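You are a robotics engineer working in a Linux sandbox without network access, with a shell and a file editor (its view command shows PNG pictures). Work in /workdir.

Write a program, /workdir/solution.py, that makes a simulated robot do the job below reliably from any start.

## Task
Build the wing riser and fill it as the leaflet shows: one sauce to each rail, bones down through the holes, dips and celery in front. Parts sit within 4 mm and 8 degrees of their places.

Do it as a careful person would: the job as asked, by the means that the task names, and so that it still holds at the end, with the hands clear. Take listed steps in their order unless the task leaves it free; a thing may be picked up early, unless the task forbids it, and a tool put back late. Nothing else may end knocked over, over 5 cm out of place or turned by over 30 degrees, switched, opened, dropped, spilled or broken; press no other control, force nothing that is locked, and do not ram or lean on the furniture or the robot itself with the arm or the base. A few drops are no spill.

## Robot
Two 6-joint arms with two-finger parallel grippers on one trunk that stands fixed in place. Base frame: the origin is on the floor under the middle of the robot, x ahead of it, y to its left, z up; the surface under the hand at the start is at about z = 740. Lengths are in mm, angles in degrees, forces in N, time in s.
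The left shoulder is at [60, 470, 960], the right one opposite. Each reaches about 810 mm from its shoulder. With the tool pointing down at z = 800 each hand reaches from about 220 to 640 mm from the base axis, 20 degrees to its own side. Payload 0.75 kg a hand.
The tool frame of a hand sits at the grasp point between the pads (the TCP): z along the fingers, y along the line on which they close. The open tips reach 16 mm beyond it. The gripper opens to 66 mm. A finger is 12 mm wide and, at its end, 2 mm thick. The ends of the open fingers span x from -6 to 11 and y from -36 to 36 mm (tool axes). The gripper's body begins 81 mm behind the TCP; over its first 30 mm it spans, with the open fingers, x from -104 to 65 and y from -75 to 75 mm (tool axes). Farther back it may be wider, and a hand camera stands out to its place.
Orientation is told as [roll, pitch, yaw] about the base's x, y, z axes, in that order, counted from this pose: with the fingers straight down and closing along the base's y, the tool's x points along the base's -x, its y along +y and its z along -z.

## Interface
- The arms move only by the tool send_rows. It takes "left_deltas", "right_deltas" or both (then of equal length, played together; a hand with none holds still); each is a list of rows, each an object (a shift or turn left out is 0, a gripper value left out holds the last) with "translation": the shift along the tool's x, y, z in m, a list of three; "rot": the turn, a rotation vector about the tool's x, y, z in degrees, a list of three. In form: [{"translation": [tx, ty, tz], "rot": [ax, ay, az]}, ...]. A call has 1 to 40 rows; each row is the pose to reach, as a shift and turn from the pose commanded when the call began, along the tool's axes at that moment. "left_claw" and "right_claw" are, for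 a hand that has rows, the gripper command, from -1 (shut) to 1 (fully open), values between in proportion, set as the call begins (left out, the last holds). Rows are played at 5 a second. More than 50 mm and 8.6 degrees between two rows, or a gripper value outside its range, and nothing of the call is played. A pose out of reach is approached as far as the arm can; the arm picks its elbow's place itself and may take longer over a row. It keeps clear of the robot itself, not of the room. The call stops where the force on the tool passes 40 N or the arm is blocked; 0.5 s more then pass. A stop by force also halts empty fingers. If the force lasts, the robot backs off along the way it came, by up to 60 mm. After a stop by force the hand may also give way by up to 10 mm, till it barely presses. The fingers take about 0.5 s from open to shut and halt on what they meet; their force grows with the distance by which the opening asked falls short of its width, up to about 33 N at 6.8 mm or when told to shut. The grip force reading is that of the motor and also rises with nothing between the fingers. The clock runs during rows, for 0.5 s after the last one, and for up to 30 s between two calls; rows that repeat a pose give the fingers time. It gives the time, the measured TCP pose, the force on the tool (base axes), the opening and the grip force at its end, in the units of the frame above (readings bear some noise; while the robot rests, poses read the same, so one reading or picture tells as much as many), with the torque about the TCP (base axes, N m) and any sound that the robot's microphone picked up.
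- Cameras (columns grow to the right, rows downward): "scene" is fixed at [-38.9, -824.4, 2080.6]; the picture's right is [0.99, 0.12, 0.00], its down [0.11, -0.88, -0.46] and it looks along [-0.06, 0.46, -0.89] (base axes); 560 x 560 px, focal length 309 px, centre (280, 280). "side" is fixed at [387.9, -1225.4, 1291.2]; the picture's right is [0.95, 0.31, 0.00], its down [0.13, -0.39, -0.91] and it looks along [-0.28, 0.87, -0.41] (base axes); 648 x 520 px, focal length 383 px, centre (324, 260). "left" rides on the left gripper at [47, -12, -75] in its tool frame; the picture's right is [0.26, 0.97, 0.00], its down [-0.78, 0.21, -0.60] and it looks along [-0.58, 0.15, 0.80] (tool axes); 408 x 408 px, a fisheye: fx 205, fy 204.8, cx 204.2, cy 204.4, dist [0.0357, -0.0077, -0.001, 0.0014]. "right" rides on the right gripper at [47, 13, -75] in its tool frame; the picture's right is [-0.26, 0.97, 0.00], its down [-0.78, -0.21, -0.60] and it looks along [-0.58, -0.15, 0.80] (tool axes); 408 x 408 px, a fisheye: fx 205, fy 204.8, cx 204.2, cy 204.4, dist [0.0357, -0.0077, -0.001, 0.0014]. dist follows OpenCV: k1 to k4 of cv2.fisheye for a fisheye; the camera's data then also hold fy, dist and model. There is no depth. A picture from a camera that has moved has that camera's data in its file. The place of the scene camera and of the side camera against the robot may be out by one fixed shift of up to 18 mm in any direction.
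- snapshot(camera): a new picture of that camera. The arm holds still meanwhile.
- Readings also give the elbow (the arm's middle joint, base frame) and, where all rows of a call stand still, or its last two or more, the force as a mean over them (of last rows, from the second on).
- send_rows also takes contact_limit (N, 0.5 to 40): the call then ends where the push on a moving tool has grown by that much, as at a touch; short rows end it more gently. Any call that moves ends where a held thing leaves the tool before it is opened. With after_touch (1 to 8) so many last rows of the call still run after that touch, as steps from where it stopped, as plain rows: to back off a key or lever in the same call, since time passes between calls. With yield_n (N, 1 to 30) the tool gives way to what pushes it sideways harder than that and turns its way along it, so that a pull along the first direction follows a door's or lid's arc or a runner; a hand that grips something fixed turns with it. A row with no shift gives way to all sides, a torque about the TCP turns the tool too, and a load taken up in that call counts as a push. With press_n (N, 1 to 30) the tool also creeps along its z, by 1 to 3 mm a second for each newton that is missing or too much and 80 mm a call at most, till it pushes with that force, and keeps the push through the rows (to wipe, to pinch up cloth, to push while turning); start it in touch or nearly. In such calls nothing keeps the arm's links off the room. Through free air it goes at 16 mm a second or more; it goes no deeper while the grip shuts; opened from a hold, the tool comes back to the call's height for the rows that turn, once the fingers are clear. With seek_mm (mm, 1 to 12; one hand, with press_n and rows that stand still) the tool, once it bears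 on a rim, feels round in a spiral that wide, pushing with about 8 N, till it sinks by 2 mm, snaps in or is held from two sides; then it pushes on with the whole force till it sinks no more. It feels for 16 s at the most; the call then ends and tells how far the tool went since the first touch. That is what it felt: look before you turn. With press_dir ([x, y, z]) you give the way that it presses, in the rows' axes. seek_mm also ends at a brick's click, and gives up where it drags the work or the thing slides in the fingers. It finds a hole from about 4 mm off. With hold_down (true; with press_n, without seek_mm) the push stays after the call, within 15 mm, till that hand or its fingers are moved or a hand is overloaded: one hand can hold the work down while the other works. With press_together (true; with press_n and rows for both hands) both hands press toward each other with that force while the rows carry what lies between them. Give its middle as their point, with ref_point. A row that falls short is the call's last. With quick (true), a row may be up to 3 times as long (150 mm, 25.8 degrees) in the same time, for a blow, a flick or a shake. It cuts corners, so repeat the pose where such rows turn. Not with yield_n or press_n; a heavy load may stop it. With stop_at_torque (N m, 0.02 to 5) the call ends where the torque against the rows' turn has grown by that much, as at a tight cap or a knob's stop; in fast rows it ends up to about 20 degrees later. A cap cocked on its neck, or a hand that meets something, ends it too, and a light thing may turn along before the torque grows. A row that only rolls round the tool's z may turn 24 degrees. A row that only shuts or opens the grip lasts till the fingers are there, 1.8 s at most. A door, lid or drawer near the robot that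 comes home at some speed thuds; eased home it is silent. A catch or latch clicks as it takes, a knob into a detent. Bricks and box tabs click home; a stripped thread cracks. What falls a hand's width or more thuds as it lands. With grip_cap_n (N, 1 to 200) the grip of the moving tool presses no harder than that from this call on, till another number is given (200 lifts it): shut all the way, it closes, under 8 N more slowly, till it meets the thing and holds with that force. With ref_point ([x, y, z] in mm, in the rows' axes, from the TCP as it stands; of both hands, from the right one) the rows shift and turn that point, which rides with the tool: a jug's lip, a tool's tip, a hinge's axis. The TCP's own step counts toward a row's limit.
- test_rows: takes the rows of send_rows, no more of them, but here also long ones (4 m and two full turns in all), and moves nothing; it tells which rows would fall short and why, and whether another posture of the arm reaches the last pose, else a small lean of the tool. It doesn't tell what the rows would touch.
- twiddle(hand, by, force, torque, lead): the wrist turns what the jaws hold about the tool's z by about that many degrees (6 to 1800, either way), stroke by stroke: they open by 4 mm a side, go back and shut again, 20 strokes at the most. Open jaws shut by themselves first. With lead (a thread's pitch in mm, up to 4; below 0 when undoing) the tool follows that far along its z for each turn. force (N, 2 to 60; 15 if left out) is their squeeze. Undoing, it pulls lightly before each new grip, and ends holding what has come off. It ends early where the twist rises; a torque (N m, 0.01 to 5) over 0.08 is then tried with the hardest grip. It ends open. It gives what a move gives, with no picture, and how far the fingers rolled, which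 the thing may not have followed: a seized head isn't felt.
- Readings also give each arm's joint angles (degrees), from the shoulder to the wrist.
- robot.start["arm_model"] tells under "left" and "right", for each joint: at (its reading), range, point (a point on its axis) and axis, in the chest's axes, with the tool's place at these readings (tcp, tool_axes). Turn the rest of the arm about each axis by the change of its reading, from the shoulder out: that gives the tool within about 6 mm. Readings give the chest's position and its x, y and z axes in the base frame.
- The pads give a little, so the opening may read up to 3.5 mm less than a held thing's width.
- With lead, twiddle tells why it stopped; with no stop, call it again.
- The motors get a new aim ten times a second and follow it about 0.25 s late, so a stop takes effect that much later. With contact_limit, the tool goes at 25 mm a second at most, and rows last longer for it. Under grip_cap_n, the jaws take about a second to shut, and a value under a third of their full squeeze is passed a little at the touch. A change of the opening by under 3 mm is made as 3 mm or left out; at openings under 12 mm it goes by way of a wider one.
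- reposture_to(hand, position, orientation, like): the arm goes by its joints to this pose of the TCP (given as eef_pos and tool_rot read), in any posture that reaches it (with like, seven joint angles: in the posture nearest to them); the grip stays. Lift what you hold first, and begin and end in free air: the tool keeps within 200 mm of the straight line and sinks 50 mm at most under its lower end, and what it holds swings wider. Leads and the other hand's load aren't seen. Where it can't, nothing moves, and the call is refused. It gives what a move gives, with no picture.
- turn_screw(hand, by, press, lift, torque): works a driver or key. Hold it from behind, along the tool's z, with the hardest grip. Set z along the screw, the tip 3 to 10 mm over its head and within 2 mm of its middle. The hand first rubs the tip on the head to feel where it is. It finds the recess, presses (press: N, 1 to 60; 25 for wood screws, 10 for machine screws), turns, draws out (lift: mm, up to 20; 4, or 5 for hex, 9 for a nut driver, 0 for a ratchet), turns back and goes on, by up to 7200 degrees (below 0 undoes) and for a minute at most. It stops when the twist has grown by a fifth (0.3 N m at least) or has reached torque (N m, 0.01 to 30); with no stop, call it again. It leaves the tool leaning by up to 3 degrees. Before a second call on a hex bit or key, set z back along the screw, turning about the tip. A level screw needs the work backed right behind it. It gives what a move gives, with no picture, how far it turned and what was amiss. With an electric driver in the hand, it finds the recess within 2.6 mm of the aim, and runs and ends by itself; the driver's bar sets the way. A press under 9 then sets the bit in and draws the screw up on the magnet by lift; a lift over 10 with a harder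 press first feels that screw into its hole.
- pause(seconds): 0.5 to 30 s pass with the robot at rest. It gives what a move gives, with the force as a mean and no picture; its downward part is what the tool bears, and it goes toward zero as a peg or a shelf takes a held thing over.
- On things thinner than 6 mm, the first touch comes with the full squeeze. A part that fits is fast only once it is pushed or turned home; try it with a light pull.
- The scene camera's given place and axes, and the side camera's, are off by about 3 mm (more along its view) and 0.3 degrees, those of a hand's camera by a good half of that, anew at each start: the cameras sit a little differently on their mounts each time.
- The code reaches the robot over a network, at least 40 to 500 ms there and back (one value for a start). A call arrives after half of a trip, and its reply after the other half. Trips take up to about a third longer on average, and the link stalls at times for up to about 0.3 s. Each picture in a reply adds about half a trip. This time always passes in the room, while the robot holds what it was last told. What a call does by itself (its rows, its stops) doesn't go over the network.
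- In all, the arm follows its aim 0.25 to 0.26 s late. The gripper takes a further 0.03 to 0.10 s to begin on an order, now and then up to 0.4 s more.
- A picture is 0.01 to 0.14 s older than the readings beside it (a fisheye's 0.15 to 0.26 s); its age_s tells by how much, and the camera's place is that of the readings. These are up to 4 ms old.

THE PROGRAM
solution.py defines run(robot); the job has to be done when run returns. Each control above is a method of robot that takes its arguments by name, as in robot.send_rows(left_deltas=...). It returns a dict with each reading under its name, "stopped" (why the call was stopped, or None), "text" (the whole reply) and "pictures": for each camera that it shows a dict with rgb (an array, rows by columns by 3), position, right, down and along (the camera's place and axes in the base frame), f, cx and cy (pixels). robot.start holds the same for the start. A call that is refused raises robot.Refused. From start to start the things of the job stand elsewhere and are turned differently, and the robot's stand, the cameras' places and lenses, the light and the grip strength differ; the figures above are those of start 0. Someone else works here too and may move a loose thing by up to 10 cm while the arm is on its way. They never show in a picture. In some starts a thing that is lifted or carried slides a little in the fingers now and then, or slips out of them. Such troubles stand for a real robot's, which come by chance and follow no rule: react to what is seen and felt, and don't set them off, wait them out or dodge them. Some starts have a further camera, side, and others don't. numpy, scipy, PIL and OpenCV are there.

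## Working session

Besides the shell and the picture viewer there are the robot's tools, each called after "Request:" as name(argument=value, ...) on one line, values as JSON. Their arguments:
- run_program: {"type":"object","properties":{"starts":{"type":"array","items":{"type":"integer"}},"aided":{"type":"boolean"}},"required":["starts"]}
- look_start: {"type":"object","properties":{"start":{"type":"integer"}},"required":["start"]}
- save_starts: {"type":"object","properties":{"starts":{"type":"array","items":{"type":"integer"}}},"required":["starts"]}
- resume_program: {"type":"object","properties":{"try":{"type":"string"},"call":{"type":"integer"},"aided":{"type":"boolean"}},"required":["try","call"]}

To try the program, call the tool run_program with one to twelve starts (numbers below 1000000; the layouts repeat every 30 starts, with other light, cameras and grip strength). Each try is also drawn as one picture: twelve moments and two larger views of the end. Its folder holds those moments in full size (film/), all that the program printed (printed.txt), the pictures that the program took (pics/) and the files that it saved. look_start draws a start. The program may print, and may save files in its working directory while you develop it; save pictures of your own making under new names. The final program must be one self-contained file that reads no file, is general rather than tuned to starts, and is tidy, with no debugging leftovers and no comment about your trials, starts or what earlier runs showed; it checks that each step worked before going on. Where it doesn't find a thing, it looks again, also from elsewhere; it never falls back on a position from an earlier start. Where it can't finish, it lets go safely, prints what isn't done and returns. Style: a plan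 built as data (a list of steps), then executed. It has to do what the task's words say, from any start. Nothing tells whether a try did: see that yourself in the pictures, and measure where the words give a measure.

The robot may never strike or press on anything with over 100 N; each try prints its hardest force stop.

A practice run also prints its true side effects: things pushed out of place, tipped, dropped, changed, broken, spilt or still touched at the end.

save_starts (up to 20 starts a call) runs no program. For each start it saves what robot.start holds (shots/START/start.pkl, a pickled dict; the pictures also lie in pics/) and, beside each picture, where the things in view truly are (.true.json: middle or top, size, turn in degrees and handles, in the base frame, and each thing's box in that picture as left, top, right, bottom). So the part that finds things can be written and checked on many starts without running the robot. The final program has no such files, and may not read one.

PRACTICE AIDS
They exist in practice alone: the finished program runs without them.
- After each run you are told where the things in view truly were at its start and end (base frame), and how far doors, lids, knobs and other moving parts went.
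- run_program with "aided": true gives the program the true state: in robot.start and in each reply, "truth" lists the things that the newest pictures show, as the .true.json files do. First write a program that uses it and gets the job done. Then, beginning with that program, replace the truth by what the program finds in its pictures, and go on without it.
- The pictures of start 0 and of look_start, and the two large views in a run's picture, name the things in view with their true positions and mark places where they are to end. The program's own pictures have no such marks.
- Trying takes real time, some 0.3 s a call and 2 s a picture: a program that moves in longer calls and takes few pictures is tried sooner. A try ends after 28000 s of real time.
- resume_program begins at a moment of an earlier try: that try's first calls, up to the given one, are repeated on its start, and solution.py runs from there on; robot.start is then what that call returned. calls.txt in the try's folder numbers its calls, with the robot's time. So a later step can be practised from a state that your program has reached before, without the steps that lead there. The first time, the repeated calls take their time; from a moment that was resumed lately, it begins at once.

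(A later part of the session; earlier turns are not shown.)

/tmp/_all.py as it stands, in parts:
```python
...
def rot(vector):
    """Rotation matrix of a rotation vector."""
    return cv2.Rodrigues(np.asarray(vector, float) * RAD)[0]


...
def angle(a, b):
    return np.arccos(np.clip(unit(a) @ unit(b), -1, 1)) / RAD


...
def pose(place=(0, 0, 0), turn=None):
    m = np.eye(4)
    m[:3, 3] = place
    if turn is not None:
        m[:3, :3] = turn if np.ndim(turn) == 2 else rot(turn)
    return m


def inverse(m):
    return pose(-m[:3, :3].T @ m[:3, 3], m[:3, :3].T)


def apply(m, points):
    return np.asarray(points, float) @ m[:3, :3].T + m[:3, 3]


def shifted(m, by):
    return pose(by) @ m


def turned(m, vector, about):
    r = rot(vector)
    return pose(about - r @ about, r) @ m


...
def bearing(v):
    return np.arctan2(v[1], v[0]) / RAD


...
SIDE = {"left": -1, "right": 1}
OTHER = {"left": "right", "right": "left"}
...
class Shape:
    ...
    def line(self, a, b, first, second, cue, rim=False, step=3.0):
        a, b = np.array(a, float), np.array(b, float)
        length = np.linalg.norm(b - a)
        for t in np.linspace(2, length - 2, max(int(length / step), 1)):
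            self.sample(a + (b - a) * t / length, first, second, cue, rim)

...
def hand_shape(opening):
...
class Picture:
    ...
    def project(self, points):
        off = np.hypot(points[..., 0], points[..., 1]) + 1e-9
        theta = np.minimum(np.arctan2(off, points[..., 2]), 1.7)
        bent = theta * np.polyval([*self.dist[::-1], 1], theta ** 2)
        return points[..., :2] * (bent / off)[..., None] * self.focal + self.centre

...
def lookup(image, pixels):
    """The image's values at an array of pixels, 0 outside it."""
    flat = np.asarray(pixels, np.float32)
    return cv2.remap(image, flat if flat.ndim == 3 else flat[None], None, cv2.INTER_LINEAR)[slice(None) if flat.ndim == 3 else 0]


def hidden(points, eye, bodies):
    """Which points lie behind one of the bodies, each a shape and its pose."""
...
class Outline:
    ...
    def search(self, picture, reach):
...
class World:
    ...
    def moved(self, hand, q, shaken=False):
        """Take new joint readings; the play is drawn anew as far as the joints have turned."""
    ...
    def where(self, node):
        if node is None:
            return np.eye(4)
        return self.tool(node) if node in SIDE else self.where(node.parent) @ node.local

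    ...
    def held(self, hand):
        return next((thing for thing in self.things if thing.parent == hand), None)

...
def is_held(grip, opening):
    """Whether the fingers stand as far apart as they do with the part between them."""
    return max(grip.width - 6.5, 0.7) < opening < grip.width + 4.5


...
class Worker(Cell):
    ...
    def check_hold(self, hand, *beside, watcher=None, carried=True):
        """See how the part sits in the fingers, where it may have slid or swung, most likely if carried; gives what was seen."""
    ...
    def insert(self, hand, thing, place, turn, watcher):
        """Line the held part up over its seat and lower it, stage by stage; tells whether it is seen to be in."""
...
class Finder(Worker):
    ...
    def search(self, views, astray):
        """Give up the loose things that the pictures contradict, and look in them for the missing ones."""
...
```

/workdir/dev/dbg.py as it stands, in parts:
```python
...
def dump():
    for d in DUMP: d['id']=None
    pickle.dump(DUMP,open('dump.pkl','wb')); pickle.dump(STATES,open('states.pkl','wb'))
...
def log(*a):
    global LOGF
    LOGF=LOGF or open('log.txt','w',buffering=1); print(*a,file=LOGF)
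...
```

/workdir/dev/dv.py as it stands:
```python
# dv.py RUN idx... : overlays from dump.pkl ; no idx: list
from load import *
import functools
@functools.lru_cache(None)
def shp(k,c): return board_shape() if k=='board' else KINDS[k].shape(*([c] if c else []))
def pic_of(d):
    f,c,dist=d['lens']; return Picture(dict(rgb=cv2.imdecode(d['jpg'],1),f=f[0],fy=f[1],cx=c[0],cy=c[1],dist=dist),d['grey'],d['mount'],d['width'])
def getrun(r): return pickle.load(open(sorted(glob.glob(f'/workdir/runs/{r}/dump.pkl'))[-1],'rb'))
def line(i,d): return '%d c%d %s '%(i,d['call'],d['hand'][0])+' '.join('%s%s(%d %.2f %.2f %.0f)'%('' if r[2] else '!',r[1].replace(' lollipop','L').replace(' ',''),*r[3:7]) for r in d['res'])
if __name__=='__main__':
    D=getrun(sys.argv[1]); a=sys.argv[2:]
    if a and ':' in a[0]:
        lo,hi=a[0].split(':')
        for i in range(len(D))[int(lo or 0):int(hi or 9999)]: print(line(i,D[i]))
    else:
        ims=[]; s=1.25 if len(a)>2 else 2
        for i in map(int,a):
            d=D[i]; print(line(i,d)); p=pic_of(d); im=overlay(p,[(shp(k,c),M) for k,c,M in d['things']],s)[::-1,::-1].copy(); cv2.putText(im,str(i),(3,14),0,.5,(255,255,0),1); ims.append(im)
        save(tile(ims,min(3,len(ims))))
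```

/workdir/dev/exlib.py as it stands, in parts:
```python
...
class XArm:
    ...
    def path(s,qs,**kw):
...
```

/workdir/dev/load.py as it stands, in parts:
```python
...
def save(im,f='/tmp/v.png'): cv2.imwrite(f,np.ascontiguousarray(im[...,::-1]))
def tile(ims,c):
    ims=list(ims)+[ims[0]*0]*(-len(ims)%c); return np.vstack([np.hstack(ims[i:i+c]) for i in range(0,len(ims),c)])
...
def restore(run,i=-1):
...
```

View /tmp/v.png

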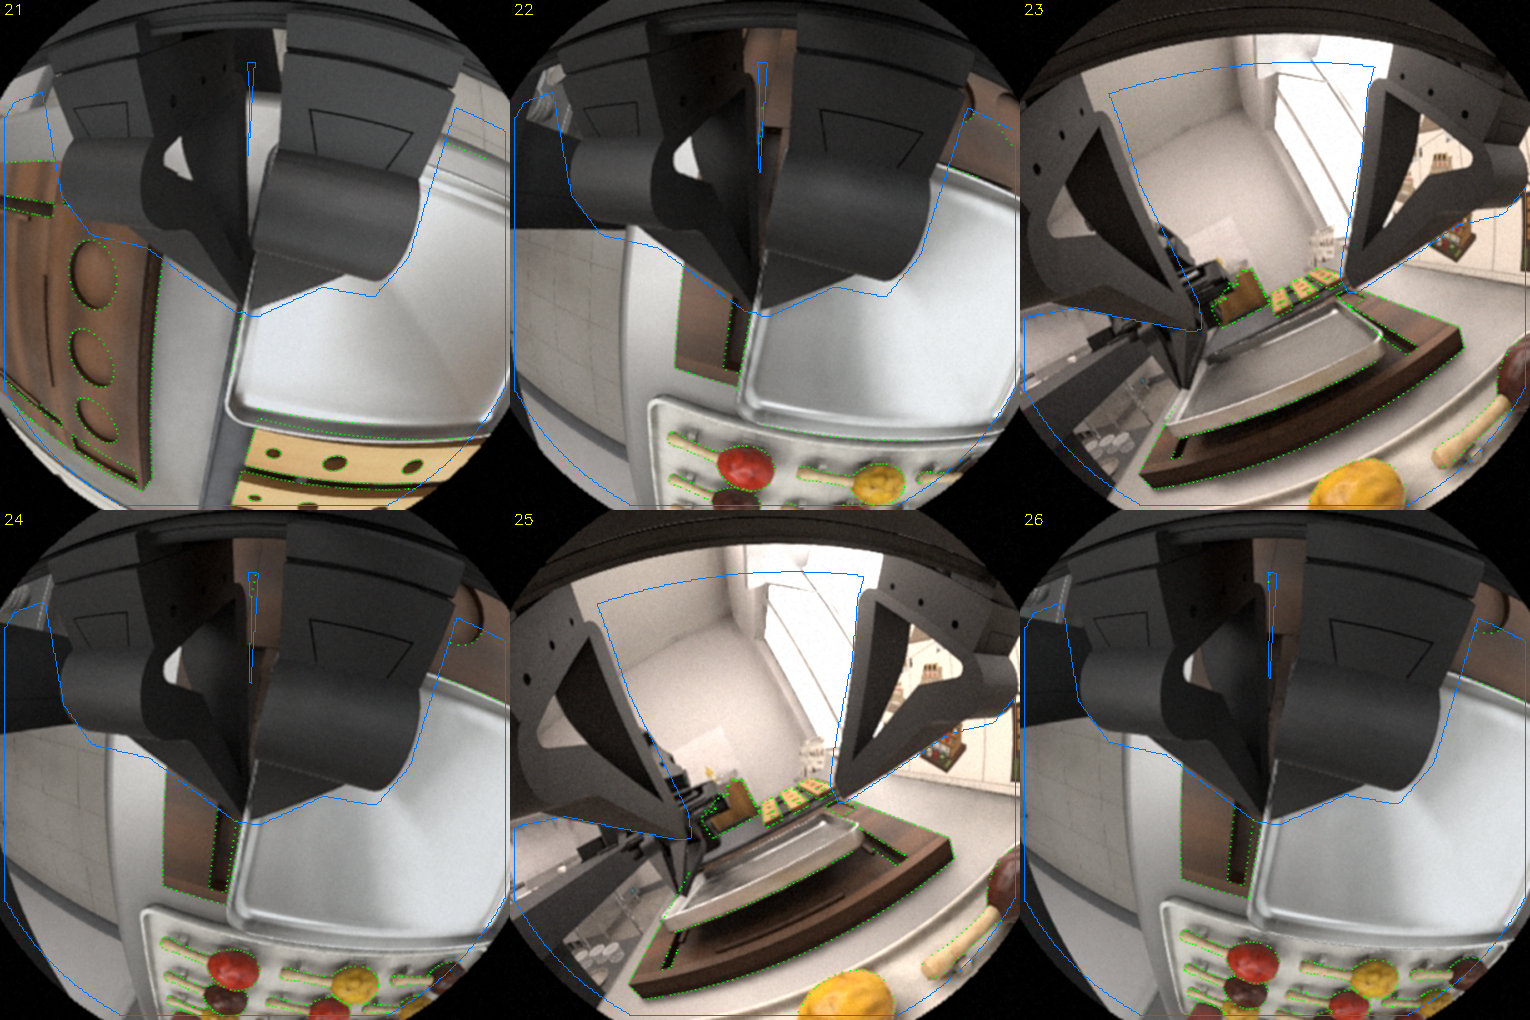

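```bash
cd /workdir; cat src/g_rig.py; cat > /tmp/fz.py <<'E'
import re,glob,sys,numpy as np,collections
R=collections.defaultdict(list)
for f in sorted(glob.glob('/workdir/runs/02[2-9]_*/log.txt')):
    k=None; seq=[]
    def flush():
        if seq: R[k].append((max(s[0] for s in seq if s[1].startswith('over')),f.split('/')[-2],[round(s[0]) for s in seq if s[1].startswith('over')][:9],c0))
        seq.clear()
    for l in open(f):
        m=re.search(r'STEP (\d+) (\w+)',l)
        if m: flush(); k=m.group(2)
        if ' put ' in l: flush(); c0=l.split()[1]
        m=re.search(r' (over|DOWN|FELT|free)( w)? off .*F\[(.*?)\]',l)
        if m: seq.append((float(m.group(3).split()[2]),m.group(1)))
    flush()
for k,v in R.items():
    a=np.array([x[0] for x in v]); print(k,len(a),np.percentile(a,[5,50,90,97,99]).round()); 
    for x in sorted(v,reverse=True)[:5]: print('    ',x)
E
python3 /tmp/fz.py
```

```text
# ---------------------------------------------------------------- driving the arms

COMMAND_LOW = np.array([-174, -100, 15, -174, 4, -174.0])
COMMAND_HIGH = np.array([174, 69.5, 170, 174, 125, 174.0])
SERVO_SAG = np.array([1.2, 0.5, 0.55, 0.4])
SERVO_FRICTION = np.array([0.22, 0.75, 0.45, 0.2, 0.15, 0.3])
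LEVERS = np.array([12, 12, 8, 3.5, 3.5, 1])
ROWS_A_CALL, UNCAPPED = 23, 200


class Trouble(Exception):
    """A step has not worked out."""


def read_tool(reply, hand):
    turn = Rotation.from_euler("xyz", reply[hand + "_tool_rot"], degrees=True).as_matrix()
    return pose(reply[hand + "_eef_pos"], turn @ FINGERS_DOWN)


def read_camera(data):
    u, _, v = np.linalg.svd(np.c_[data["right"], data["down"], data["along"]])
    return pose(data["position"], u @ v)


def subdivide(hand, start, goals, pace):
    """Joint angles from the start through the goals, so that the tool goes `pace` mm a row at most."""
    rows = [start]
    for goal in goals:
        for count in itertools.count(1):
            line = np.linspace(rows[-1], goal, count + 1)
            tools = [forward(hand, q)[0] for q in line]
            steps = np.array([twist_of(inverse(a) @ b) for a, b in zip(tools, tools[1:])])
            if (np.linalg.norm(steps[:, :3], axis=1).max() < 7.5 and np.linalg.norm(steps[:, 3:], axis=1).max() < pace
                    and np.abs(line[1] - line[0]).max() < 9):
                break
        rows += list(line[1:])
    return rows[1:]


class Rig:
    """Sends joint paths to the robot, making up for sag and friction, and feeds its readings to the filter."""

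    def __init__(self, robot):
        self.robot, self.reply = robot, robot.start
        pictures = robot.start["pictures"]
        self.world = World({hand: inverse(read_tool(self.reply, hand)) @ read_camera(pictures[hand]) for hand in SIDE},
                           {hand: solve(hand, read_tool(self.reply, hand)) for hand in SIDE})
        self.greys = {hand: grey_point(pictures[hand]["rgb"]) for hand in SIDE}
        self.command, self.way = {}, {hand: np.zeros(6) for hand in SIDE}
        self.bias = {hand: np.zeros((2, 6)) for hand in SIDE}
        for hand in SIDE:
            self.anchor(hand)

    def note(self, reply):
        self.reply = reply
        for hand in SIDE:
            q = solve(hand, read_tool(reply, hand))
            if np.isnan(q).any() or np.abs(q - np.delete(reply[hand + "_joint angles"], 2)).max() > 3:
                q = np.delete(reply[hand + "_joint angles"], 2)
            if np.abs(q - self.world.joints[hand]).max() > 0:
                self.world.moved(hand, q)
            self.world.widths[hand] = reply[hand + "_gripper_width"]

    def lag(self, hand, q, way):
        """How far the joints come to rest from their command after turning this way."""
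        learnt = np.where(way > 0, self.bias[hand][1], self.bias[hand][0])
        return World.bending(hand, q) @ SERVO_SAG - way * SERVO_FRICTION + learnt

    def anchor(self, hand):
        """Give the arm a command that is known, and that leaves it where it is."""
        q = self.world.joints[hand]
        self.way[hand] = np.zeros(6)
        self.command[hand] = np.clip(q - self.lag(hand, q, self.way[hand]), COMMAND_LOW, COMMAND_HIGH)
        tool = forward(hand, self.command[hand])[0]
        turn = Rotation.from_matrix(tool[:3, :3] @ FINGERS_DOWN).as_euler("xyz", degrees=True)
        try:
            self.note(self.robot.reposture_to(hand=hand, position=tool[:3, 3].tolist(), orientation=turn.tolist(),
                                              like=np.insert(self.command[hand], 2, 0).tolist()))
        except self.robot.Refused:
            pass

    def deltas(self, hand, commands):
        back, turn, rows = inverse(forward(hand, self.command[hand])[0]), np.zeros(3), []
        for q in commands:
            twist = twist_of(back @ forward(hand, q)[0])
            turn = min(twist[:3], twist[:3] - 360 * unit(twist[:3]), key=lambda other: np.linalg.norm(other - turn))
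            rows.append({"translation": (twist[3:] / 1000).tolist(), "rot": turn.tolist()})
        return {hand + "_deltas": rows}

    def can_follow(self, hand, goals):
        rows = subdivide(hand, self.command[hand], np.clip(goals, COMMAND_LOW, COMMAND_HIGH), 42)
        return "short" not in self.robot.test_rows(**self.deltas(hand, rows[::-(len(rows) // 40 + 1)][::-1]))["text"]

    def send(self, hand, commands, **options):
        for first in range(0, len(commands), ROWS_A_CALL):
            rows = commands[first:first + ROWS_A_CALL]
            try:
                self.note(self.robot.send_rows(**self.deltas(hand, rows), **options))
            except self.robot.Refused as refusal:
                raise Trouble(f"the {hand} arm refuses: {refusal}")
            self.command[hand] = rows[-1]
            stopped = self.reply["stopped"]
            if stopped or "short" in self.reply["text"]:
                self.anchor(hand)
                if stopped or np.abs(self.world.joints[hand] - rows[-1]) @ LEVERS > 50:
                    raise Trouble(f"the {hand} arm was stopped: {stopped or 'it fell short'}")

    def follow(self, hand, goals, pace=40.0, free=True):
        """Go through these joint readings; moves through free air also teach the lag."""
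        start = last = self.world.joints[hand]
        way, lag, commands = self.way[hand], start - self.command[hand], []
        for goal in goals:
            turning = np.abs(goal - last) * LEVERS > 0.25
            new_way = np.where(turning, np.sign(goal - last), way)
            usual = self.lag(hand, goal, new_way)
            onward = (new_way == way) & (np.abs(goal - last) < 1)
            lag = np.where(turning, np.where(onward, (lag + usual) / 2, usual), lag)
            if np.abs(new_way - way).max() > 0 and np.abs(goal - last) @ LEVERS > 25:
                commands.append(last + (goal - last) * 0.02 - self.lag(hand, last, new_way))
            commands.append(goal - lag)
            way, last = new_way, goal
        self.play(hand, commands, pace)
        self.way[hand] = way
        self.learn(hand, 0.25 * free * (np.abs(last - start) > 0.15))

    def play(self, hand, commands, pace):
        rows = subdivide(hand, self.command[hand], np.clip(commands, COMMAND_LOW, COMMAND_HIGH), pace)
        self.send(hand, rows + rows[-1:])

    def learn(self, hand, gain):
        q, way = self.world.joints[hand], self.way[hand]
        miss = q - self.command[hand] - self.lag(hand, q, way)
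        self.bias[hand][(way > 0).astype(int), np.arange(6)] += gain * np.clip(miss, -1, 1)

    def run_in(self, hand, goal, onward):
        """Go back and come to these joint readings, with each joint turning the way that it will go on from there."""
        way = self.way[hand] = np.where(np.abs(onward) * LEVERS > 1, np.sign(onward), np.where(self.way[hand] < 0, -1, 1))
        back = goal - onward - 0.25 * way
        self.play(hand, [back - self.lag(hand, back, -way)] * 2 + [q - self.lag(hand, q, way) for q in (back, goal)], 8)
        self.learn(hand, 0.7)

    def run_on(self, hand, goals):
        """Go on from a run-in, with the friction as it is."""
        self.play(hand, [q - self.lag(hand, q, self.way[hand]) for q in goals], 4)

    def feel_down(self, hand):
        """Let a part that bears on the rim of its place feel its way in."""
        down = -forward(hand, self.command[hand])[0][2, :3]
        self.note(self.robot.send_rows(**self.deltas(hand, [self.command[hand]] * 2), press_n=6, press_dir=down.tolist(), seek_mm=6))
        self.anchor(hand)

    def set_fingers(self, hand, opening, squeeze=UNCAPPED):
        claw = float(np.clip(2 * opening / OPEN - 1, -1, 1))
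        self.send(hand, [self.command[hand]] * 2, **{hand + "_claw": claw}, grip_cap_n=squeeze)
        for _ in range(4):
            before = self.world.widths[hand]
            if abs(before - opening) < 1.5 and squeeze == UNCAPPED:
                break
            self.send(hand, [self.command[hand]] * 2)
            if abs(self.world.widths[hand] - before) < 0.4:
                break

    def picture(self, hand):
        data = self.robot.snapshot(camera=hand)["pictures"][hand]
        return Picture(data, self.greys[hand], self.world.mount(hand), self.world.widths[hand])

Traceback (most recent call last):
  File "/tmp/fz.py", line 11, in <module>
    if ' put ' in l: flush(); c0=l.split()[1]
                     ~~~~~^^
  File "/tmp/fz.py", line 6, in flush
    if seq: R[k].append((max(s[0] for s in seq if s[1].startswith('over')),f.split('/')[-2],[round(s[0]) for s in seq if s[1].startswith('over')][:9],c0))
                         ~~~^^^^^^^^^^^^^^^^^^^^^^^^^^^^^^^^^^^^^^^^^^^^^^
ValueError: max() iterable argument is empty
```

```bash
cd /workdir; sed -i "s/if seq: R\[k\]/if any(s[1]=='over' for s in seq): R[k]/" /tmp/fz.py; python3 /tmp/fz.py | cut -c1-150
cat > /tmp/pz.py <<'E'
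import sys; sys.path.insert(0,'/workdir/dev')
from load import *
from dv import *
ims=[]
for r,i,box in [('029_start154',23,(100,210,330,370)),('029_start154',25,(100,210,330,370))]:
    d=getrun(r)[i]; p=pic_of(d); x0,y0,x1,y1=box
    ims.append(cv2.resize(p.rgb[::-1,::-1][y0:y1,x0:x1],None,fx=3.3,fy=3.3,interpolation=cv2.INTER_CUBIC))
save(tile(ims,2))
E
python3 /tmp/pz.py
```

```text
pan 65 [ 0.  1.  1.  2. 12.]
     (28.0, '029_start154', [0, 2, 2, 6, 12, 15, 19, 22, 25], 'c82')
     (3.0, '029_start174', [3, 2, 0], 'c283')
     (2.0, '029_start174', [2, 0, 0, 0, 1, 1, 0], 'c128')
     (2.0, '022_start108', [0, 1, -1, 0, 0, 2, 0, -1], 'c94')
     (1.0, '029_start176', [0, 0, -1, 1], 'c81')
side 78 [1. 2. 3. 3. 6.]
     (11.0, '025_start124', [2, 1, 11, 1, 8, 4, 2, 9, 1], 'c228')
     (4.0, '029_start155', [2, 2, 1, 2, 4, 2, 2, 0, 2], 'c225')
     (3.0, '022_start94', [0, 0, 0, 0, 1, 1, 1, 3], 'c148')
     (3.0, '022_start90', [2, 1, 1, 1, 1, 2, 2, 2, 2], 'c160')
     (3.0, '022_start119', [3], 'c190')
rail 106 [0. 1. 2. 2. 2.]
     (3.0, '029_start174', [1, 3, 0], 'c454')
     (2.0, '029_start175', [2, 2, 0, 1, 0], 'c275')
     (2.0, '029_start175', [0, 2], 'c372')
     (2.0, '029_start174', [2, 1], 'c542')
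     (2.0, '029_start166', [2], 'c351')
lollipop 300 [0. 2. 2. 2. 2.]
     (3.0, '029_start169', [3], 'c544')
     (2.0, '029_start176', [2], 'c837')
     (2.0, '029_start176', [1, 2], 'c768')
     (2.0, '029_start176', [1, 2], 'c576')
     (2.0, '029_start176', [1, 2], 'c458')
cup 100 [0. 1. 2. 2. 2.]
     (2.0, '029_start176', [2, 1], 'c986')
     (2.0, '029_start174', [2, 0], 'c1176')
     (2.0, '029_start169', [2, 1, 0], 'c847')
     (2.0, '029_start165', [2, 1], 'c1035')
     (2.0, '029_start165', [0, 2], 'c957')
celery 56 [1. 2. 2. 3. 3.]
     (3.0, '029_start166', [3, 3], 'c1164')
     (3.0, '029_start165', [3, 2], 'c1138')
     (3.0, '025_start137', [3], 'c1041')
     (3.0, '025_start131', [3, 2, 3], 'c1045')
     (3.0, '022_start115', [2, 3, 2, 2, 2], 'c1285')
```

View /tmp/v.png

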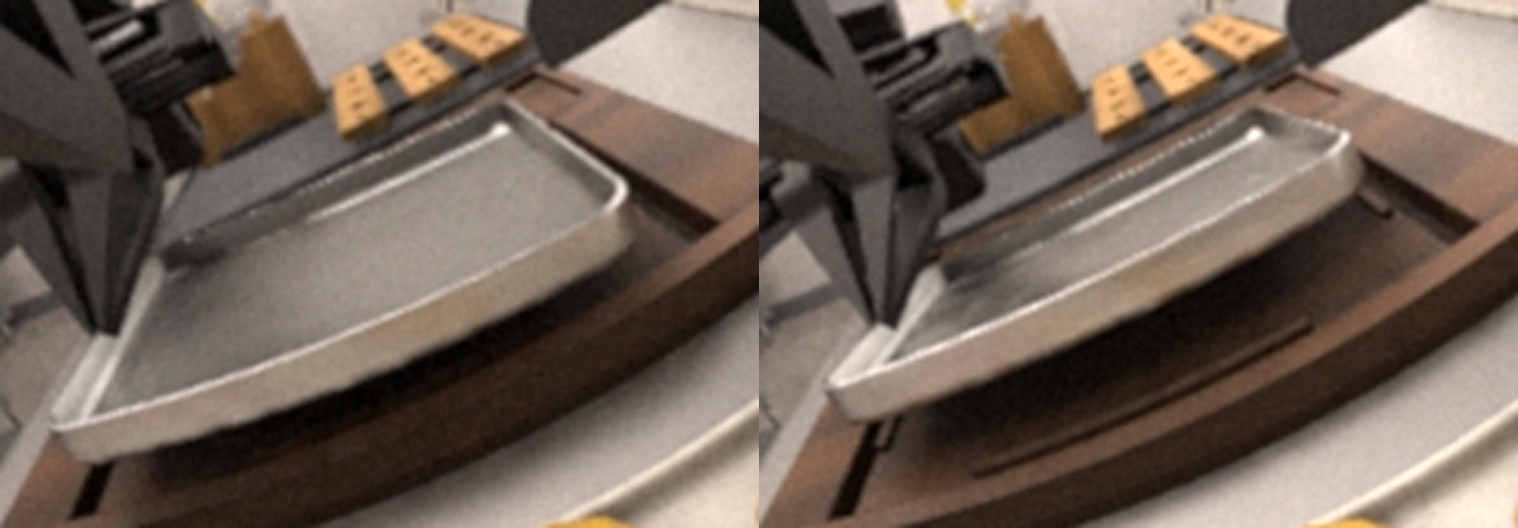

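```bash
cd /workdir; cat dev/rp.py; cat dev/ed.py; ls runs | awk -F_ '{print $1}' | sort | uniq -c | tail -12; du -sh runs; df -h /workdir | tail -1
```

```text
# rp.py RUN state [n]: replay the pictures of a put phase through check_hold
from dv import *
def replay(run,si,n=99,verbose=True):
    D=getrun(run); SS=pickle.load(open(f'/workdir/runs/{run}/states.pkl','rb')); job=restore(run,si); W=job.world
    hand=[h for h in SIDE if W.held(h)][0]; t=W.held(hand); step=job.todo[0]; car=job.carriers(step)
    Q=[d for d in D if SS[si]['call']<d['call']<=SS[si+1]['call']]
    def picture(h):
        d=Q.pop(0); assert d['hand']==h
        return pic_of(d)
    job.picture=picture; l0=t.local.copy(); out=[]
    while Q and n:
        n-=1
        if Q[0]['hand']!=hand or not is_held(t.grip,Q[0]['width']): break
        w=OTHER[hand] if len(Q)>1 and Q[1]['hand']!=hand else None
        for h in SIDE:
            if np.abs(W.joints[h]-Q[0]['joints'][h]).max()>0: W.moved(h,Q[0]['joints'][h])
        W.widths[hand]=Q[0]['width']
        if w: W.widths[w]=Q[1]['width']
        c=Q[0]['call']; OPT.clear(); seen=job.check_hold(hand,*car,watcher=w,carried=not out)
        seat=job.seat(step); turn=min(symmetries(t.kind),key=lambda s:np.linalg.norm(twist_of(inverse(seat@s)@W.where(t))[:3])); seat=seat@turn
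        inh=twist_of(t.local@inverse(l0)); off=W.where(t)[:3,3]-seat[:3,3]; r=twist_of(inverse(seat)@W.where(t))[:3]
        out.append((inh,off,r))
        if verbose: print(c,'inhand',inh.round(1),'off',off.round(1),'rot',r.round(1),'play',W.errors[hand][PLAY][3:].round(1),' '.join(OPT))
    return out
OPT=[]
_cmp=World.compare
def compare(s,h,p,t,extra=0.0):
    r=_cmp(s,h,p,t,extra)
    if not np.isscalar(extra) and t.parent in SIDE and len(OPT)<4: OPT.append('%d/%.2f/%.0f'%(r[0].seen,r[0].edges,r[0].misfit))
    return r
World.compare=compare
if __name__=='__main__': replay(sys.argv[1],int(sys.argv[2]),*map(int,sys.argv[3:]))
def sub(p,a,b):
    p='/workdir/'+(p if '/' in p else 'src/'+p+'.py'*(not p.endswith('.py'))); s=open(p).read(); assert s.count(a)>=1,(p,a); open(p,'w').write(s.replace(a,b))
def cut(p,a,z,b):
    "replace from a up to (not including) z; z None = end"
    p='/workdir/'+(p if '/' in p else 'src/'+p+'.py'*(not p.endswith('.py'))); s=open(p).read(); i=s.index(a); j=len(s) if z is None else s.index(z,i+1); open(p,'w').write(s[:i]+b+s[j:])
      1 018
      4 019
      6 020
     12 021
     12 022
      1 023
      1 024
     12 025
      6 026
      6 027
      1 028
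     12 029
12G	runs
/dev/vda        252G   14G   68G  17% /
```

```bash
cd /workdir; cp -r src /tmp/src_pre30; cat > /tmp/pe.py <<'E'
import sys; sys.path.insert(0,'/workdir/dev')
from dv import *
import load
def T(d,name):
    t=d['truth']; t=t['things'] if isinstance(t,dict) else t
    return next((x for x in t if name in x['name']),None)
# cache the pan's put phases
if not os.path.exists('/tmp/pans.pkl'):
    C=[]
    for f in sorted(glob.glob('/workdir/runs/02[5-9]_*/dump.pkl')):
        run=f.split('/')[-2]; D=pickle.load(open(f,'rb')); SS=pickle.load(open(f.replace('dump','states'),'rb'))
        for si,S in enumerate(SS[:-1]):
            if S['tag']=='put' and S['todo'] and S['todo'][0][0]=='pan':
                C.append((run,si,[d for d in D if S['call']<d['call']<=SS[si+1]['call']][:12]))
    pickle.dump(C,open('/tmp/pans.pkl','wb'))
C=pickle.load(open('/tmp/pans.pkl','rb'))
def replay(run,si,Q,kick=None):
    job=restore(run,si); W=job.world; Q=list(Q)
    hand=[h for h in SIDE if W.held(h)][0]; t=W.held(hand); out=[]
    if kick is not None: t.local=shifted(turned(t.local,Y*kick[0],8*Z),(kick[1],0,kick[2]))
    job.picture=lambda h:pic_of(Q.pop(0))
    while len(Q)>1:
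        if Q[0]['hand']!=hand or not is_held(t.grip,Q[0]['width']): break
        w=OTHER[hand] if Q[1]['hand']!=hand else None
        for h in SIDE:
            if np.abs(W.joints[h]-Q[0]['joints'][h]).max()>0: W.moved(h,Q[0]['joints'][h])
        W.widths[hand]=Q[0]['width']
        if w: W.widths[w]=Q[1]['width']
        d=Q[0]; d2=Q[1] if w else d; seen=job.check_hold(hand,job.board,watcher=w,carried=not out)
        pan=T(d2,'pan') or T(d,'pan'); b=T(d2,'board') or T(d,'board')
        if not pan or not b: break
        B=W.where(job.board); P=W.where(t)
        est=apply(inverse(B)@P,[0,0,8])-[40,0,8]; tr=rot(Z*-bearing(B[:3,0]))@(np.array(pan['centre'])-b['centre'])-[40,0,16]
        out.append((*(est-tr),angle(P[:3,2],B[:3,2])-pan['tilt'],seen.count(t)))
    return np.array(out)
if __name__=='__main__':
    A=[]; rng=np.random.default_rng(1)
    for run,si,Q in C:
        o=replay(run,si,Q,rng.normal(size=3)*[6,3,3] if len(sys.argv)>1 else None)
        if len(o):
            A.append(o); bad=np.abs(o[:,:4]).max()>2.5
            if bad: print(run,si,' | '.join('%.1f %.1f %.1f t%.1f s%d'%tuple(x) for x in o[:4]))
    A=np.vstack(A); print(len(C),len(A),'mean',A.mean(0),'rms',np.sqrt((A**2).mean(0)))
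E
time python3 /tmp/pe.py; python3 /tmp/pe.py kick
```

```text
025_start124 3 -3.7 -0.0 0.8 t3.7 s1
025_start132 3 -0.1 -3.7 -3.2 t-0.6 s2 | -0.5 -2.5 -3.6 t-2.3 s2 | -0.5 -3.0 -2.9 t-1.8 s2 | -0.7 -3.3 -4.6 t-0.9 s1
025_start133 3 -0.5 0.3 2.5 t-0.9 s2 | 0.2 0.3 1.6 t-0.1 s2 | -0.0 0.5 1.4 t-0.5 s2 | -0.0 0.1 1.2 t-0.4 s2
025_start142 3 0.1 -7.1 -0.4 t-0.9 s2 | -0.3 -6.6 0.2 t-3.2 s2 | 0.5 -6.4 0.1 t-3.8 s2 | 0.1 -6.7 -0.6 t-3.2 s2
025_start149 16 -2.6 -6.5 -17.1 t1.0 s2
026_start121 6 -0.3 1.3 2.2 t0.0 s2 | 0.1 0.9 3.0 t0.4 s2 | -0.1 1.4 1.1 t-0.8 s2 | -0.7 1.0 0.9 t0.4 s2
026_start124 3 -4.1 -0.2 0.5 t4.3 s1
026_start124 13 -1.8 1.8 -3.1 t-3.7 s2 | -2.1 4.1 -3.0 t-3.0 s2 | -1.8 3.7 -2.9 t-2.6 s2 | -1.4 4.1 -3.0 t-2.7 s2
026_start137 11 0.2 0.2 -0.2 t-0.3 s2 | 0.0 -0.0 1.2 t-0.8 s2 | -0.1 0.2 1.2 t0.3 s2 | 0.5 0.2 1.5 t0.1 s2
026_start149 3 0.0 0.4 2.6 t0.2 s2 | 0.1 -0.3 6.3 t-0.2 s2 | 0.4 -0.2 4.8 t-0.7 s2 | 0.1 -0.1 5.0 t-1.3 s2
026_start16 4 0.3 1.0 2.6 t-0.5 s2 | 0.6 0.8 1.6 t-0.1 s2 | 0.7 0.7 0.4 t-0.2 s2 | 0.1 1.0 0.7 t-0.4 s2
027_start129 3 -0.3 0.4 2.7 t0.0 s2 | 0.5 0.8 1.2 t-0.5 s2 | 0.5 0.5 0.7 t0.4 s2 | 0.1 0.7 0.7 t-0.5 s2
027_start137 5 -0.4 0.0 2.8 t-0.7 s2 | 0.3 0.1 1.4 t0.0 s2 | 0.2 0.9 1.4 t-0.4 s2 | 0.1 0.7 0.9 t0.5 s2
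027_start16 4 0.9 5.7 2.0 t-6.5 s2 | 0.2 4.0 -3.1 t-6.3 s2 | -0.2 3.7 -2.0 t-4.8 s2 | -0.4 4.0 -1.0 t-6.2 s2
029_start152 3 0.9 6.0 5.0 t-6.3 s1 | 0.4 1.2 2.4 t0.3 s2 | 1.2 0.7 3.6 t-0.9 s2 | 1.7 0.8 4.3 t-1.2 s2
029_start154 3 4.1 0.3 0.5 t6.4 s2 | 1.9 -1.1 0.5 t-6.0 s2 | 1.5 -0.5 -0.2 t-9.5 s2 | 2.0 -1.3 0.2 t-8.2 s2
029_start155 3 0.3 1.3 2.6 t-0.1 s2 | 0.6 0.9 2.5 t-0.7 s2 | 0.8 1.2 2.7 t-0.8 s2 | 0.4 0.9 1.8 t0.8 s2
029_start157 3 -0.0 0.3 3.0 t0.2 s2 | -0.1 -0.2 3.3 t-1.4 s2 | 0.1 0.1 3.3 t-1.9 s2 | 0.6 -0.8 3.7 t-1.7 s2
029_start170 3 0.7 -0.5 4.8 t-0.3 s2 | -0.0 0.3 4.1 t-2.5 s2 | -0.2 0.3 4.2 t-1.6 s2 | 0.2 0.4 4.3 t-2.8 s2
029_start170 7 -1.0 3.7 -9.5 t-11.7 s1 | 0.5 4.1 0.4 t-4.9 s2 | -0.0 2.6 -1.7 t-4.4 s2 | 0.2 3.5 -0.6 t-4.7 s2
029_start174 7 -1.1 8.4 -6.3 t-1.2 s2 | -1.8 8.3 -10.4 t1.5 s2 | -1.0 6.4 -9.5 t0.1 s2 | -0.8 6.7 -9.5 t-3.9 s2
029_start174 14 -1.1 -4.9 -8.2 t0.7 s2 | -0.5 -5.7 -8.8 t-0.4 s2 | -0.6 -5.9 -9.1 t-0.6 s2 | -0.7 -6.3 -9.4 t-0.3 s2
029_start174 18 0.4 -7.1 -1.4 t2.8 s2 | 0.0 -6.5 -2.6 t1.2 s2 | 0.4 -7.1 -2.4 t-1.9 s2 | 0.2 -7.2 -2.2 t-3.5 s2
57 290 mean [-0.02  0.31  0.19 -0.71  1.98] rms [0.75 2.25 2.77 1.94 1.99]
025_start124 3 -3.4 -0.1 0.8 t3.3 s1
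025_start132 3 -0.1 -0.3 -0.5 t3.6 s2 | -0.4 0.3 -1.8 t3.8 s2 | -0.3 -0.1 -1.6 t5.2 s2 | -0.1 0.8 0.7 t0.7 s2
025_start133 3 -0.4 -2.3 2.2 t0.1 s2 | 0.3 -2.0 2.6 t1.3 s2 | 0.0 -1.8 2.9 t1.5 s2 | 0.0 -2.1 3.3 t1.7 s2
025_start142 3 0.2 -7.0 -0.5 t-0.9 s2 | -0.2 -6.6 0.2 t-3.3 s2 | 0.5 -6.4 0.1 t-3.8 s2 | 0.1 -6.7 -0.6 t-3.2 s2
025_start149 16 -1.2 -8.2 -8.4 t-0.7 s1
026_start121 6 -0.3 -1.4 2.5 t0.4 s2 | 0.4 -2.1 4.1 t1.6 s2 | 0.1 -2.0 1.9 t1.4 s2 | -0.8 -0.2 0.6 t1.0 s2
026_start124 3 -3.4 -0.2 0.7 t3.2 s1
026_start124 6 -0.8 0.2 -2.8 t2.4 s2 | -0.3 0.2 -2.7 t1.9 s2 | -0.5 0.1 -2.5 t2.1 s2 | -0.8 0.5 0.0 t-0.6 s2
026_start124 13 -1.8 1.8 -3.1 t-3.6 s2 | -2.1 4.1 -3.0 t-3.0 s2 | -1.8 3.7 -2.9 t-2.6 s2 | -1.4 4.1 -3.0 t-2.7 s2
026_start135 4 0.2 0.4 5.1 t4.4 s2 | -0.0 -2.0 4.7 t4.4 s2 | -0.5 -3.4 3.9 t2.3 s2 | -0.2 -3.7 5.0 t2.3 s2
026_start135 7 -0.3 2.0 3.6 t1.7 s2 | 0.0 1.7 4.3 t1.2 s2 | 0.2 2.2 4.1 t2.3 s2 | 0.8 1.0 2.9 t0.8 s2
026_start137 8 0.0 -2.3 0.5 t1.6 s2 | 0.1 -3.2 0.4 t0.3 s2 | -0.3 -4.1 0.7 t1.2 s2 | -0.5 -3.1 0.7 t-0.1 s2
026_start137 11 0.3 0.1 -0.0 t-0.2 s2 | 0.1 -0.4 1.6 t-0.9 s2 | -0.1 -0.2 1.5 t0.3 s2 | 0.5 -0.2 1.8 t0.2 s2
026_start137 14 0.1 0.7 -3.0 t1.7 s2 | 0.1 1.2 -2.9 t1.3 s2 | -0.1 1.5 -2.8 t1.3 s2 | 0.3 0.5 -3.1 t0.5 s1
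026_start137 22 -0.7 7.7 -5.0 t0.1 s2 | -0.4 7.7 -5.5 t0.1 s2 | -0.6 7.8 -4.5 t-0.5 s2 | -0.2 7.1 -5.1 t-0.6 s2
026_start149 3 -0.0 0.5 2.0 t0.5 s2 | 0.1 -0.4 5.4 t-0.2 s2 | 0.4 -0.2 4.0 t-0.6 s2 | 0.1 -0.1 4.5 t-1.2 s2
026_start16 4 -0.5 -2.8 -3.4 t-1.5 s2 | -0.3 -2.8 -4.7 t0.7 s2 | 0.1 -2.9 -5.9 t2.4 s2 | -0.6 -2.5 -6.5 t2.9 s2
026_start16 7 0.2 2.2 1.8 t0.9 s2 | 0.1 1.8 2.7 t0.9 s2 | 0.5 2.8 3.0 t1.1 s2 | 0.8 2.2 3.3 t0.8 s2
027_start121 3 0.5 -1.5 3.3 t0.5 s2 | 0.6 -2.6 3.7 t2.7 s2 | -0.0 -4.0 3.4 t1.0 s2 | 0.2 -4.1 3.9 t0.9 s2
027_start132 4 -0.6 -2.2 -2.2 t-0.9 s2 | -0.2 -1.8 -3.6 t1.9 s2 | -0.3 -1.9 -5.0 t2.6 s2 | -0.3 -2.9 -6.9 t2.5 s2
027_start137 5 -0.5 0.1 3.0 t-0.5 s2 | 0.3 0.2 1.8 t0.1 s2 | 0.2 0.9 1.6 t-0.5 s2 | 0.1 0.8 1.0 t0.5 s2
027_start16 4 1.4 16.7 -1.1 t15.5 s1 | 0.9 13.0 -9.3 t28.4 s1 | 0.5 10.7 -10.1 t34.2 s1 | 0.5 8.7 -9.3 t39.5 s1
029_start152 3 1.0 15.3 5.7 t1.4 s1 | -0.3 15.8 0.4 t4.0 s1 | 0.5 17.3 0.5 t10.3 s1 | 1.0 12.7 0.2 t11.4 s1
029_start154 3 4.4 0.6 1.7 t7.3 s2 | 2.3 -1.0 1.8 t-5.1 s2 | 1.8 -0.3 1.1 t-8.6 s2 | 2.3 -1.1 1.5 t-7.4 s2
029_start155 3 0.2 -0.3 4.1 t7.2 s2 | 0.5 -1.2 4.2 t7.6 s2 | 0.7 -1.2 4.5 t7.5 s2 | 0.5 -1.8 4.5 t7.9 s2
029_start157 3 -0.0 0.3 2.6 t0.0 s2 | -0.0 -0.2 3.1 t-1.4 s2 | 0.1 0.0 3.2 t-1.9 s2 | 0.6 -0.8 3.6 t-1.7 s2
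029_start158 3 0.4 2.1 4.8 t4.0 s2 | 1.6 1.5 6.2 t6.7 s2 | -0.0 -1.1 5.7 t5.4 s2
029_start170 3 0.8 -0.1 4.2 t-0.2 s2 | 0.1 0.4 3.6 t-2.2 s2 | -0.1 0.3 3.9 t-1.6 s2 | 0.2 0.4 4.1 t-2.6 s2
029_start170 7 -0.0 2.0 -2.6 t-3.9 s2 | 0.2 2.0 -2.5 t-3.9 s2 | -0.1 1.1 -3.7 t-4.3 s2 | -0.1 1.8 -2.8 t-4.7 s2
029_start174 7 -0.3 12.5 0.8 t4.6 s2 | -0.5 12.2 -0.3 t5.6 s2 | 0.2 11.0 1.0 t5.4 s2 | 0.3 10.7 -0.3 t2.6 s1
029_start174 14 -0.7 -0.5 -5.4 t2.8 s2 | -0.0 -0.9 -5.8 t4.0 s2 | -0.2 -1.0 -5.8 t3.7 s2 | -0.3 -1.3 -6.0 t4.1 s2
029_start174 18 -1.2 -7.4 -8.3 t-0.5 s2 | -2.2 -6.6 -11.6 t0.9 s2 | -1.2 -6.6 -11.3 t1.6 s2 | -1.2 -6.6 -10.4 t1.0 s2
029_start175 4 -0.6 -8.6 3.6 t-1.5 s2 | -0.0 -7.8 3.8 t0.5 s2 | 0.1 -8.8 3.9 t1.7 s2 | -0.5 -8.8 4.0 t1.4 s2
57 290 mean [0.01 0.26 0.15 1.14 1.95] rms [0.77 3.8  3.39 5.69 1.96]
real	1m32.451s
user	1m26.088s
sys	0m4.290s
```

```bash
cd /workdir; cat > /tmp/pv.py <<'E'
from pe import *
ims=[]; ov=len(sys.argv)>1 and sys.argv[1]=='o'
for a in sys.argv[1+ov:]:
    r,s,k=a.split(':'); run,si,Q=[c for c in C if c[0]==r and c[1]==int(s)][0]
    for d in Q[int(k):int(k)+2]:
        p=pic_of(d); ims.append(cv2.resize(p.rgb[::-1,::-1],None,fx=1.25,fy=1.25,interpolation=cv2.INTER_CUBIC)[130:])
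save(tile(ims,3) if len(ims)%4 else tile(ims[0::2]+ims[1::2],len(ims)//2))
E
cd /tmp; python3 pv.py 025_start142:3:2 029_start174:7:2 029_start170:3:2 026_start149:3:2; python3 -c "
import cv2; a=cv2.imread('/tmp/v.png'); cv2.imwrite('/tmp/v.png',a); print(a.shape)"
```

```text
(760, 2040, 3)
```

View /tmp/v.png

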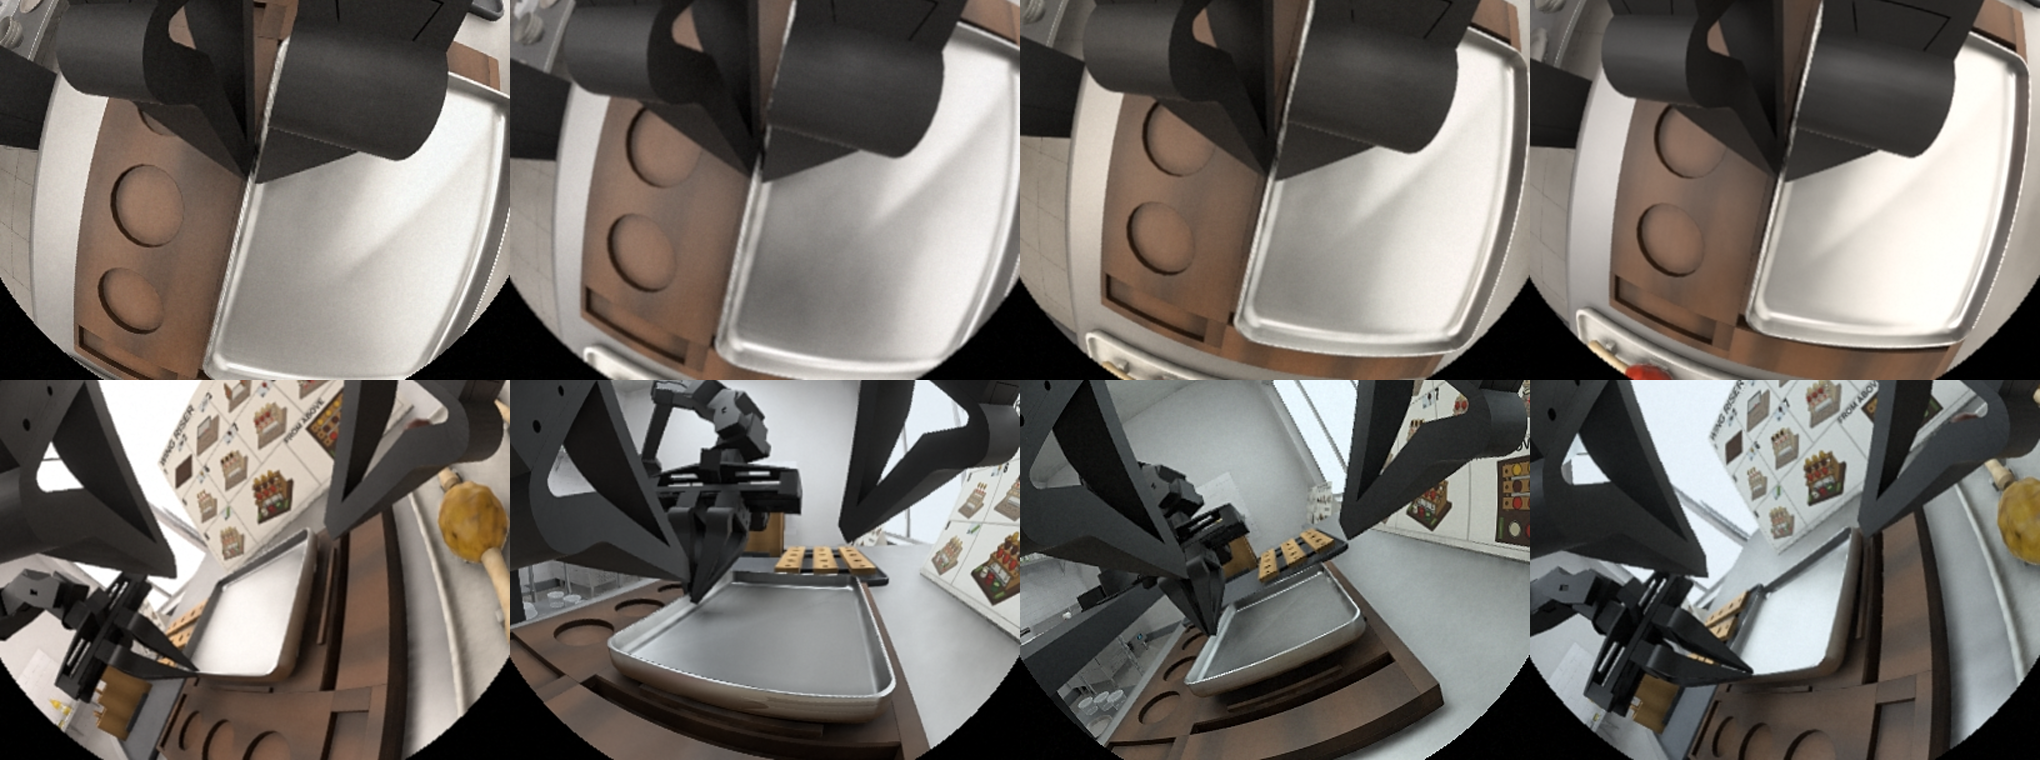

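```bash
cd /tmp; cat > /tmp/pc.py <<'E'
from pe import *
rows=[]; rows2=[]
for run,si,Q in C:
  for d in Q[:8]:
    pan,b=T(d,'pan'),T(d,'board')
    if not pan or not b or pan['tilt']>1: continue
    E={k:M for k,c,M in d['things']}; B=d['camera']@E['board']
    tr=np.array(pan['centre'])-b['centre']; c=apply(B,[0,0,-8])+tr
    P=pose(c-8*Z,Z*(bearing(B[:3,0])+pan['yaw']-b['yaw'])); M=inverse(d['camera'])@P; eye=inverse(M)[:3,3]; p=pic_of(d)
    grey=p.colour.mean(2); oth=[(hand_shape(round(d['other'][0])),d['other'][1])]
    for n,h,l in ((X,65,60),(-X,65,60),(Y,85,42),(-Y,85,42)):
        t=np.cross(Z,n); s=np.linspace(-l,l,25); out=eye@n-h
        if abs(out)<25: continue
        zs=np.arange(-14,28,.25)
        pts=(n*(h-(1 if out<0 else 0))+t*s[:,None])[:,None]+Z*zs[:,None]
        pc=apply(M,pts.reshape(-1,3)); px=p.project(pc).reshape(len(s),-1,2)
        ok=(lookup(p.clear,px)>.99).all(1)&~hidden(pc,np.zeros(3),oth).reshape(len(s),-1).any(1)
        gain=np.linalg.norm(px[:,-1]-px[:,0],axis=1).mean()/42
        if ok.sum()<5 or gain<.5: continue
        el=np.degrees(np.arctan2(eye[2]-8,abs(out)))
        (rows if out<0 else rows2).append((el,lookup(grey,px)[ok].mean(0)))
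ims=[]
for R in (rows,rows2):
    R.sort(key=lambda r:r[0]); R=R[::max(1,len(R)//130)]; A=np.array([r[1] for r in R]); A=(A-A.min(1,keepdims=True))/np.ptp(A,axis=1,keepdims=True)*255
    im=np.dstack([cv2.resize(A.astype(np.uint8),(672,560),interpolation=cv2.INTER_NEAREST)]*3)
    for z in range(-10,26,5): x=int((z+14)*16); cv2.line(im,(x,0),(x,560),(255,0,0),1); cv2.putText(im,str(z),(x+2,12),0,.45,(255,255,0),1)
    for k in range(0,len(R),10): cv2.putText(im,'%d'%R[k][0],(2,int(k*560/len(R))+22),0,.45,(0,255,0),1)
    ims.append(im)
save(tile(ims,2)); print(len(rows),len(rows2))
E
python3 pc.py
```

```text
397 208
```

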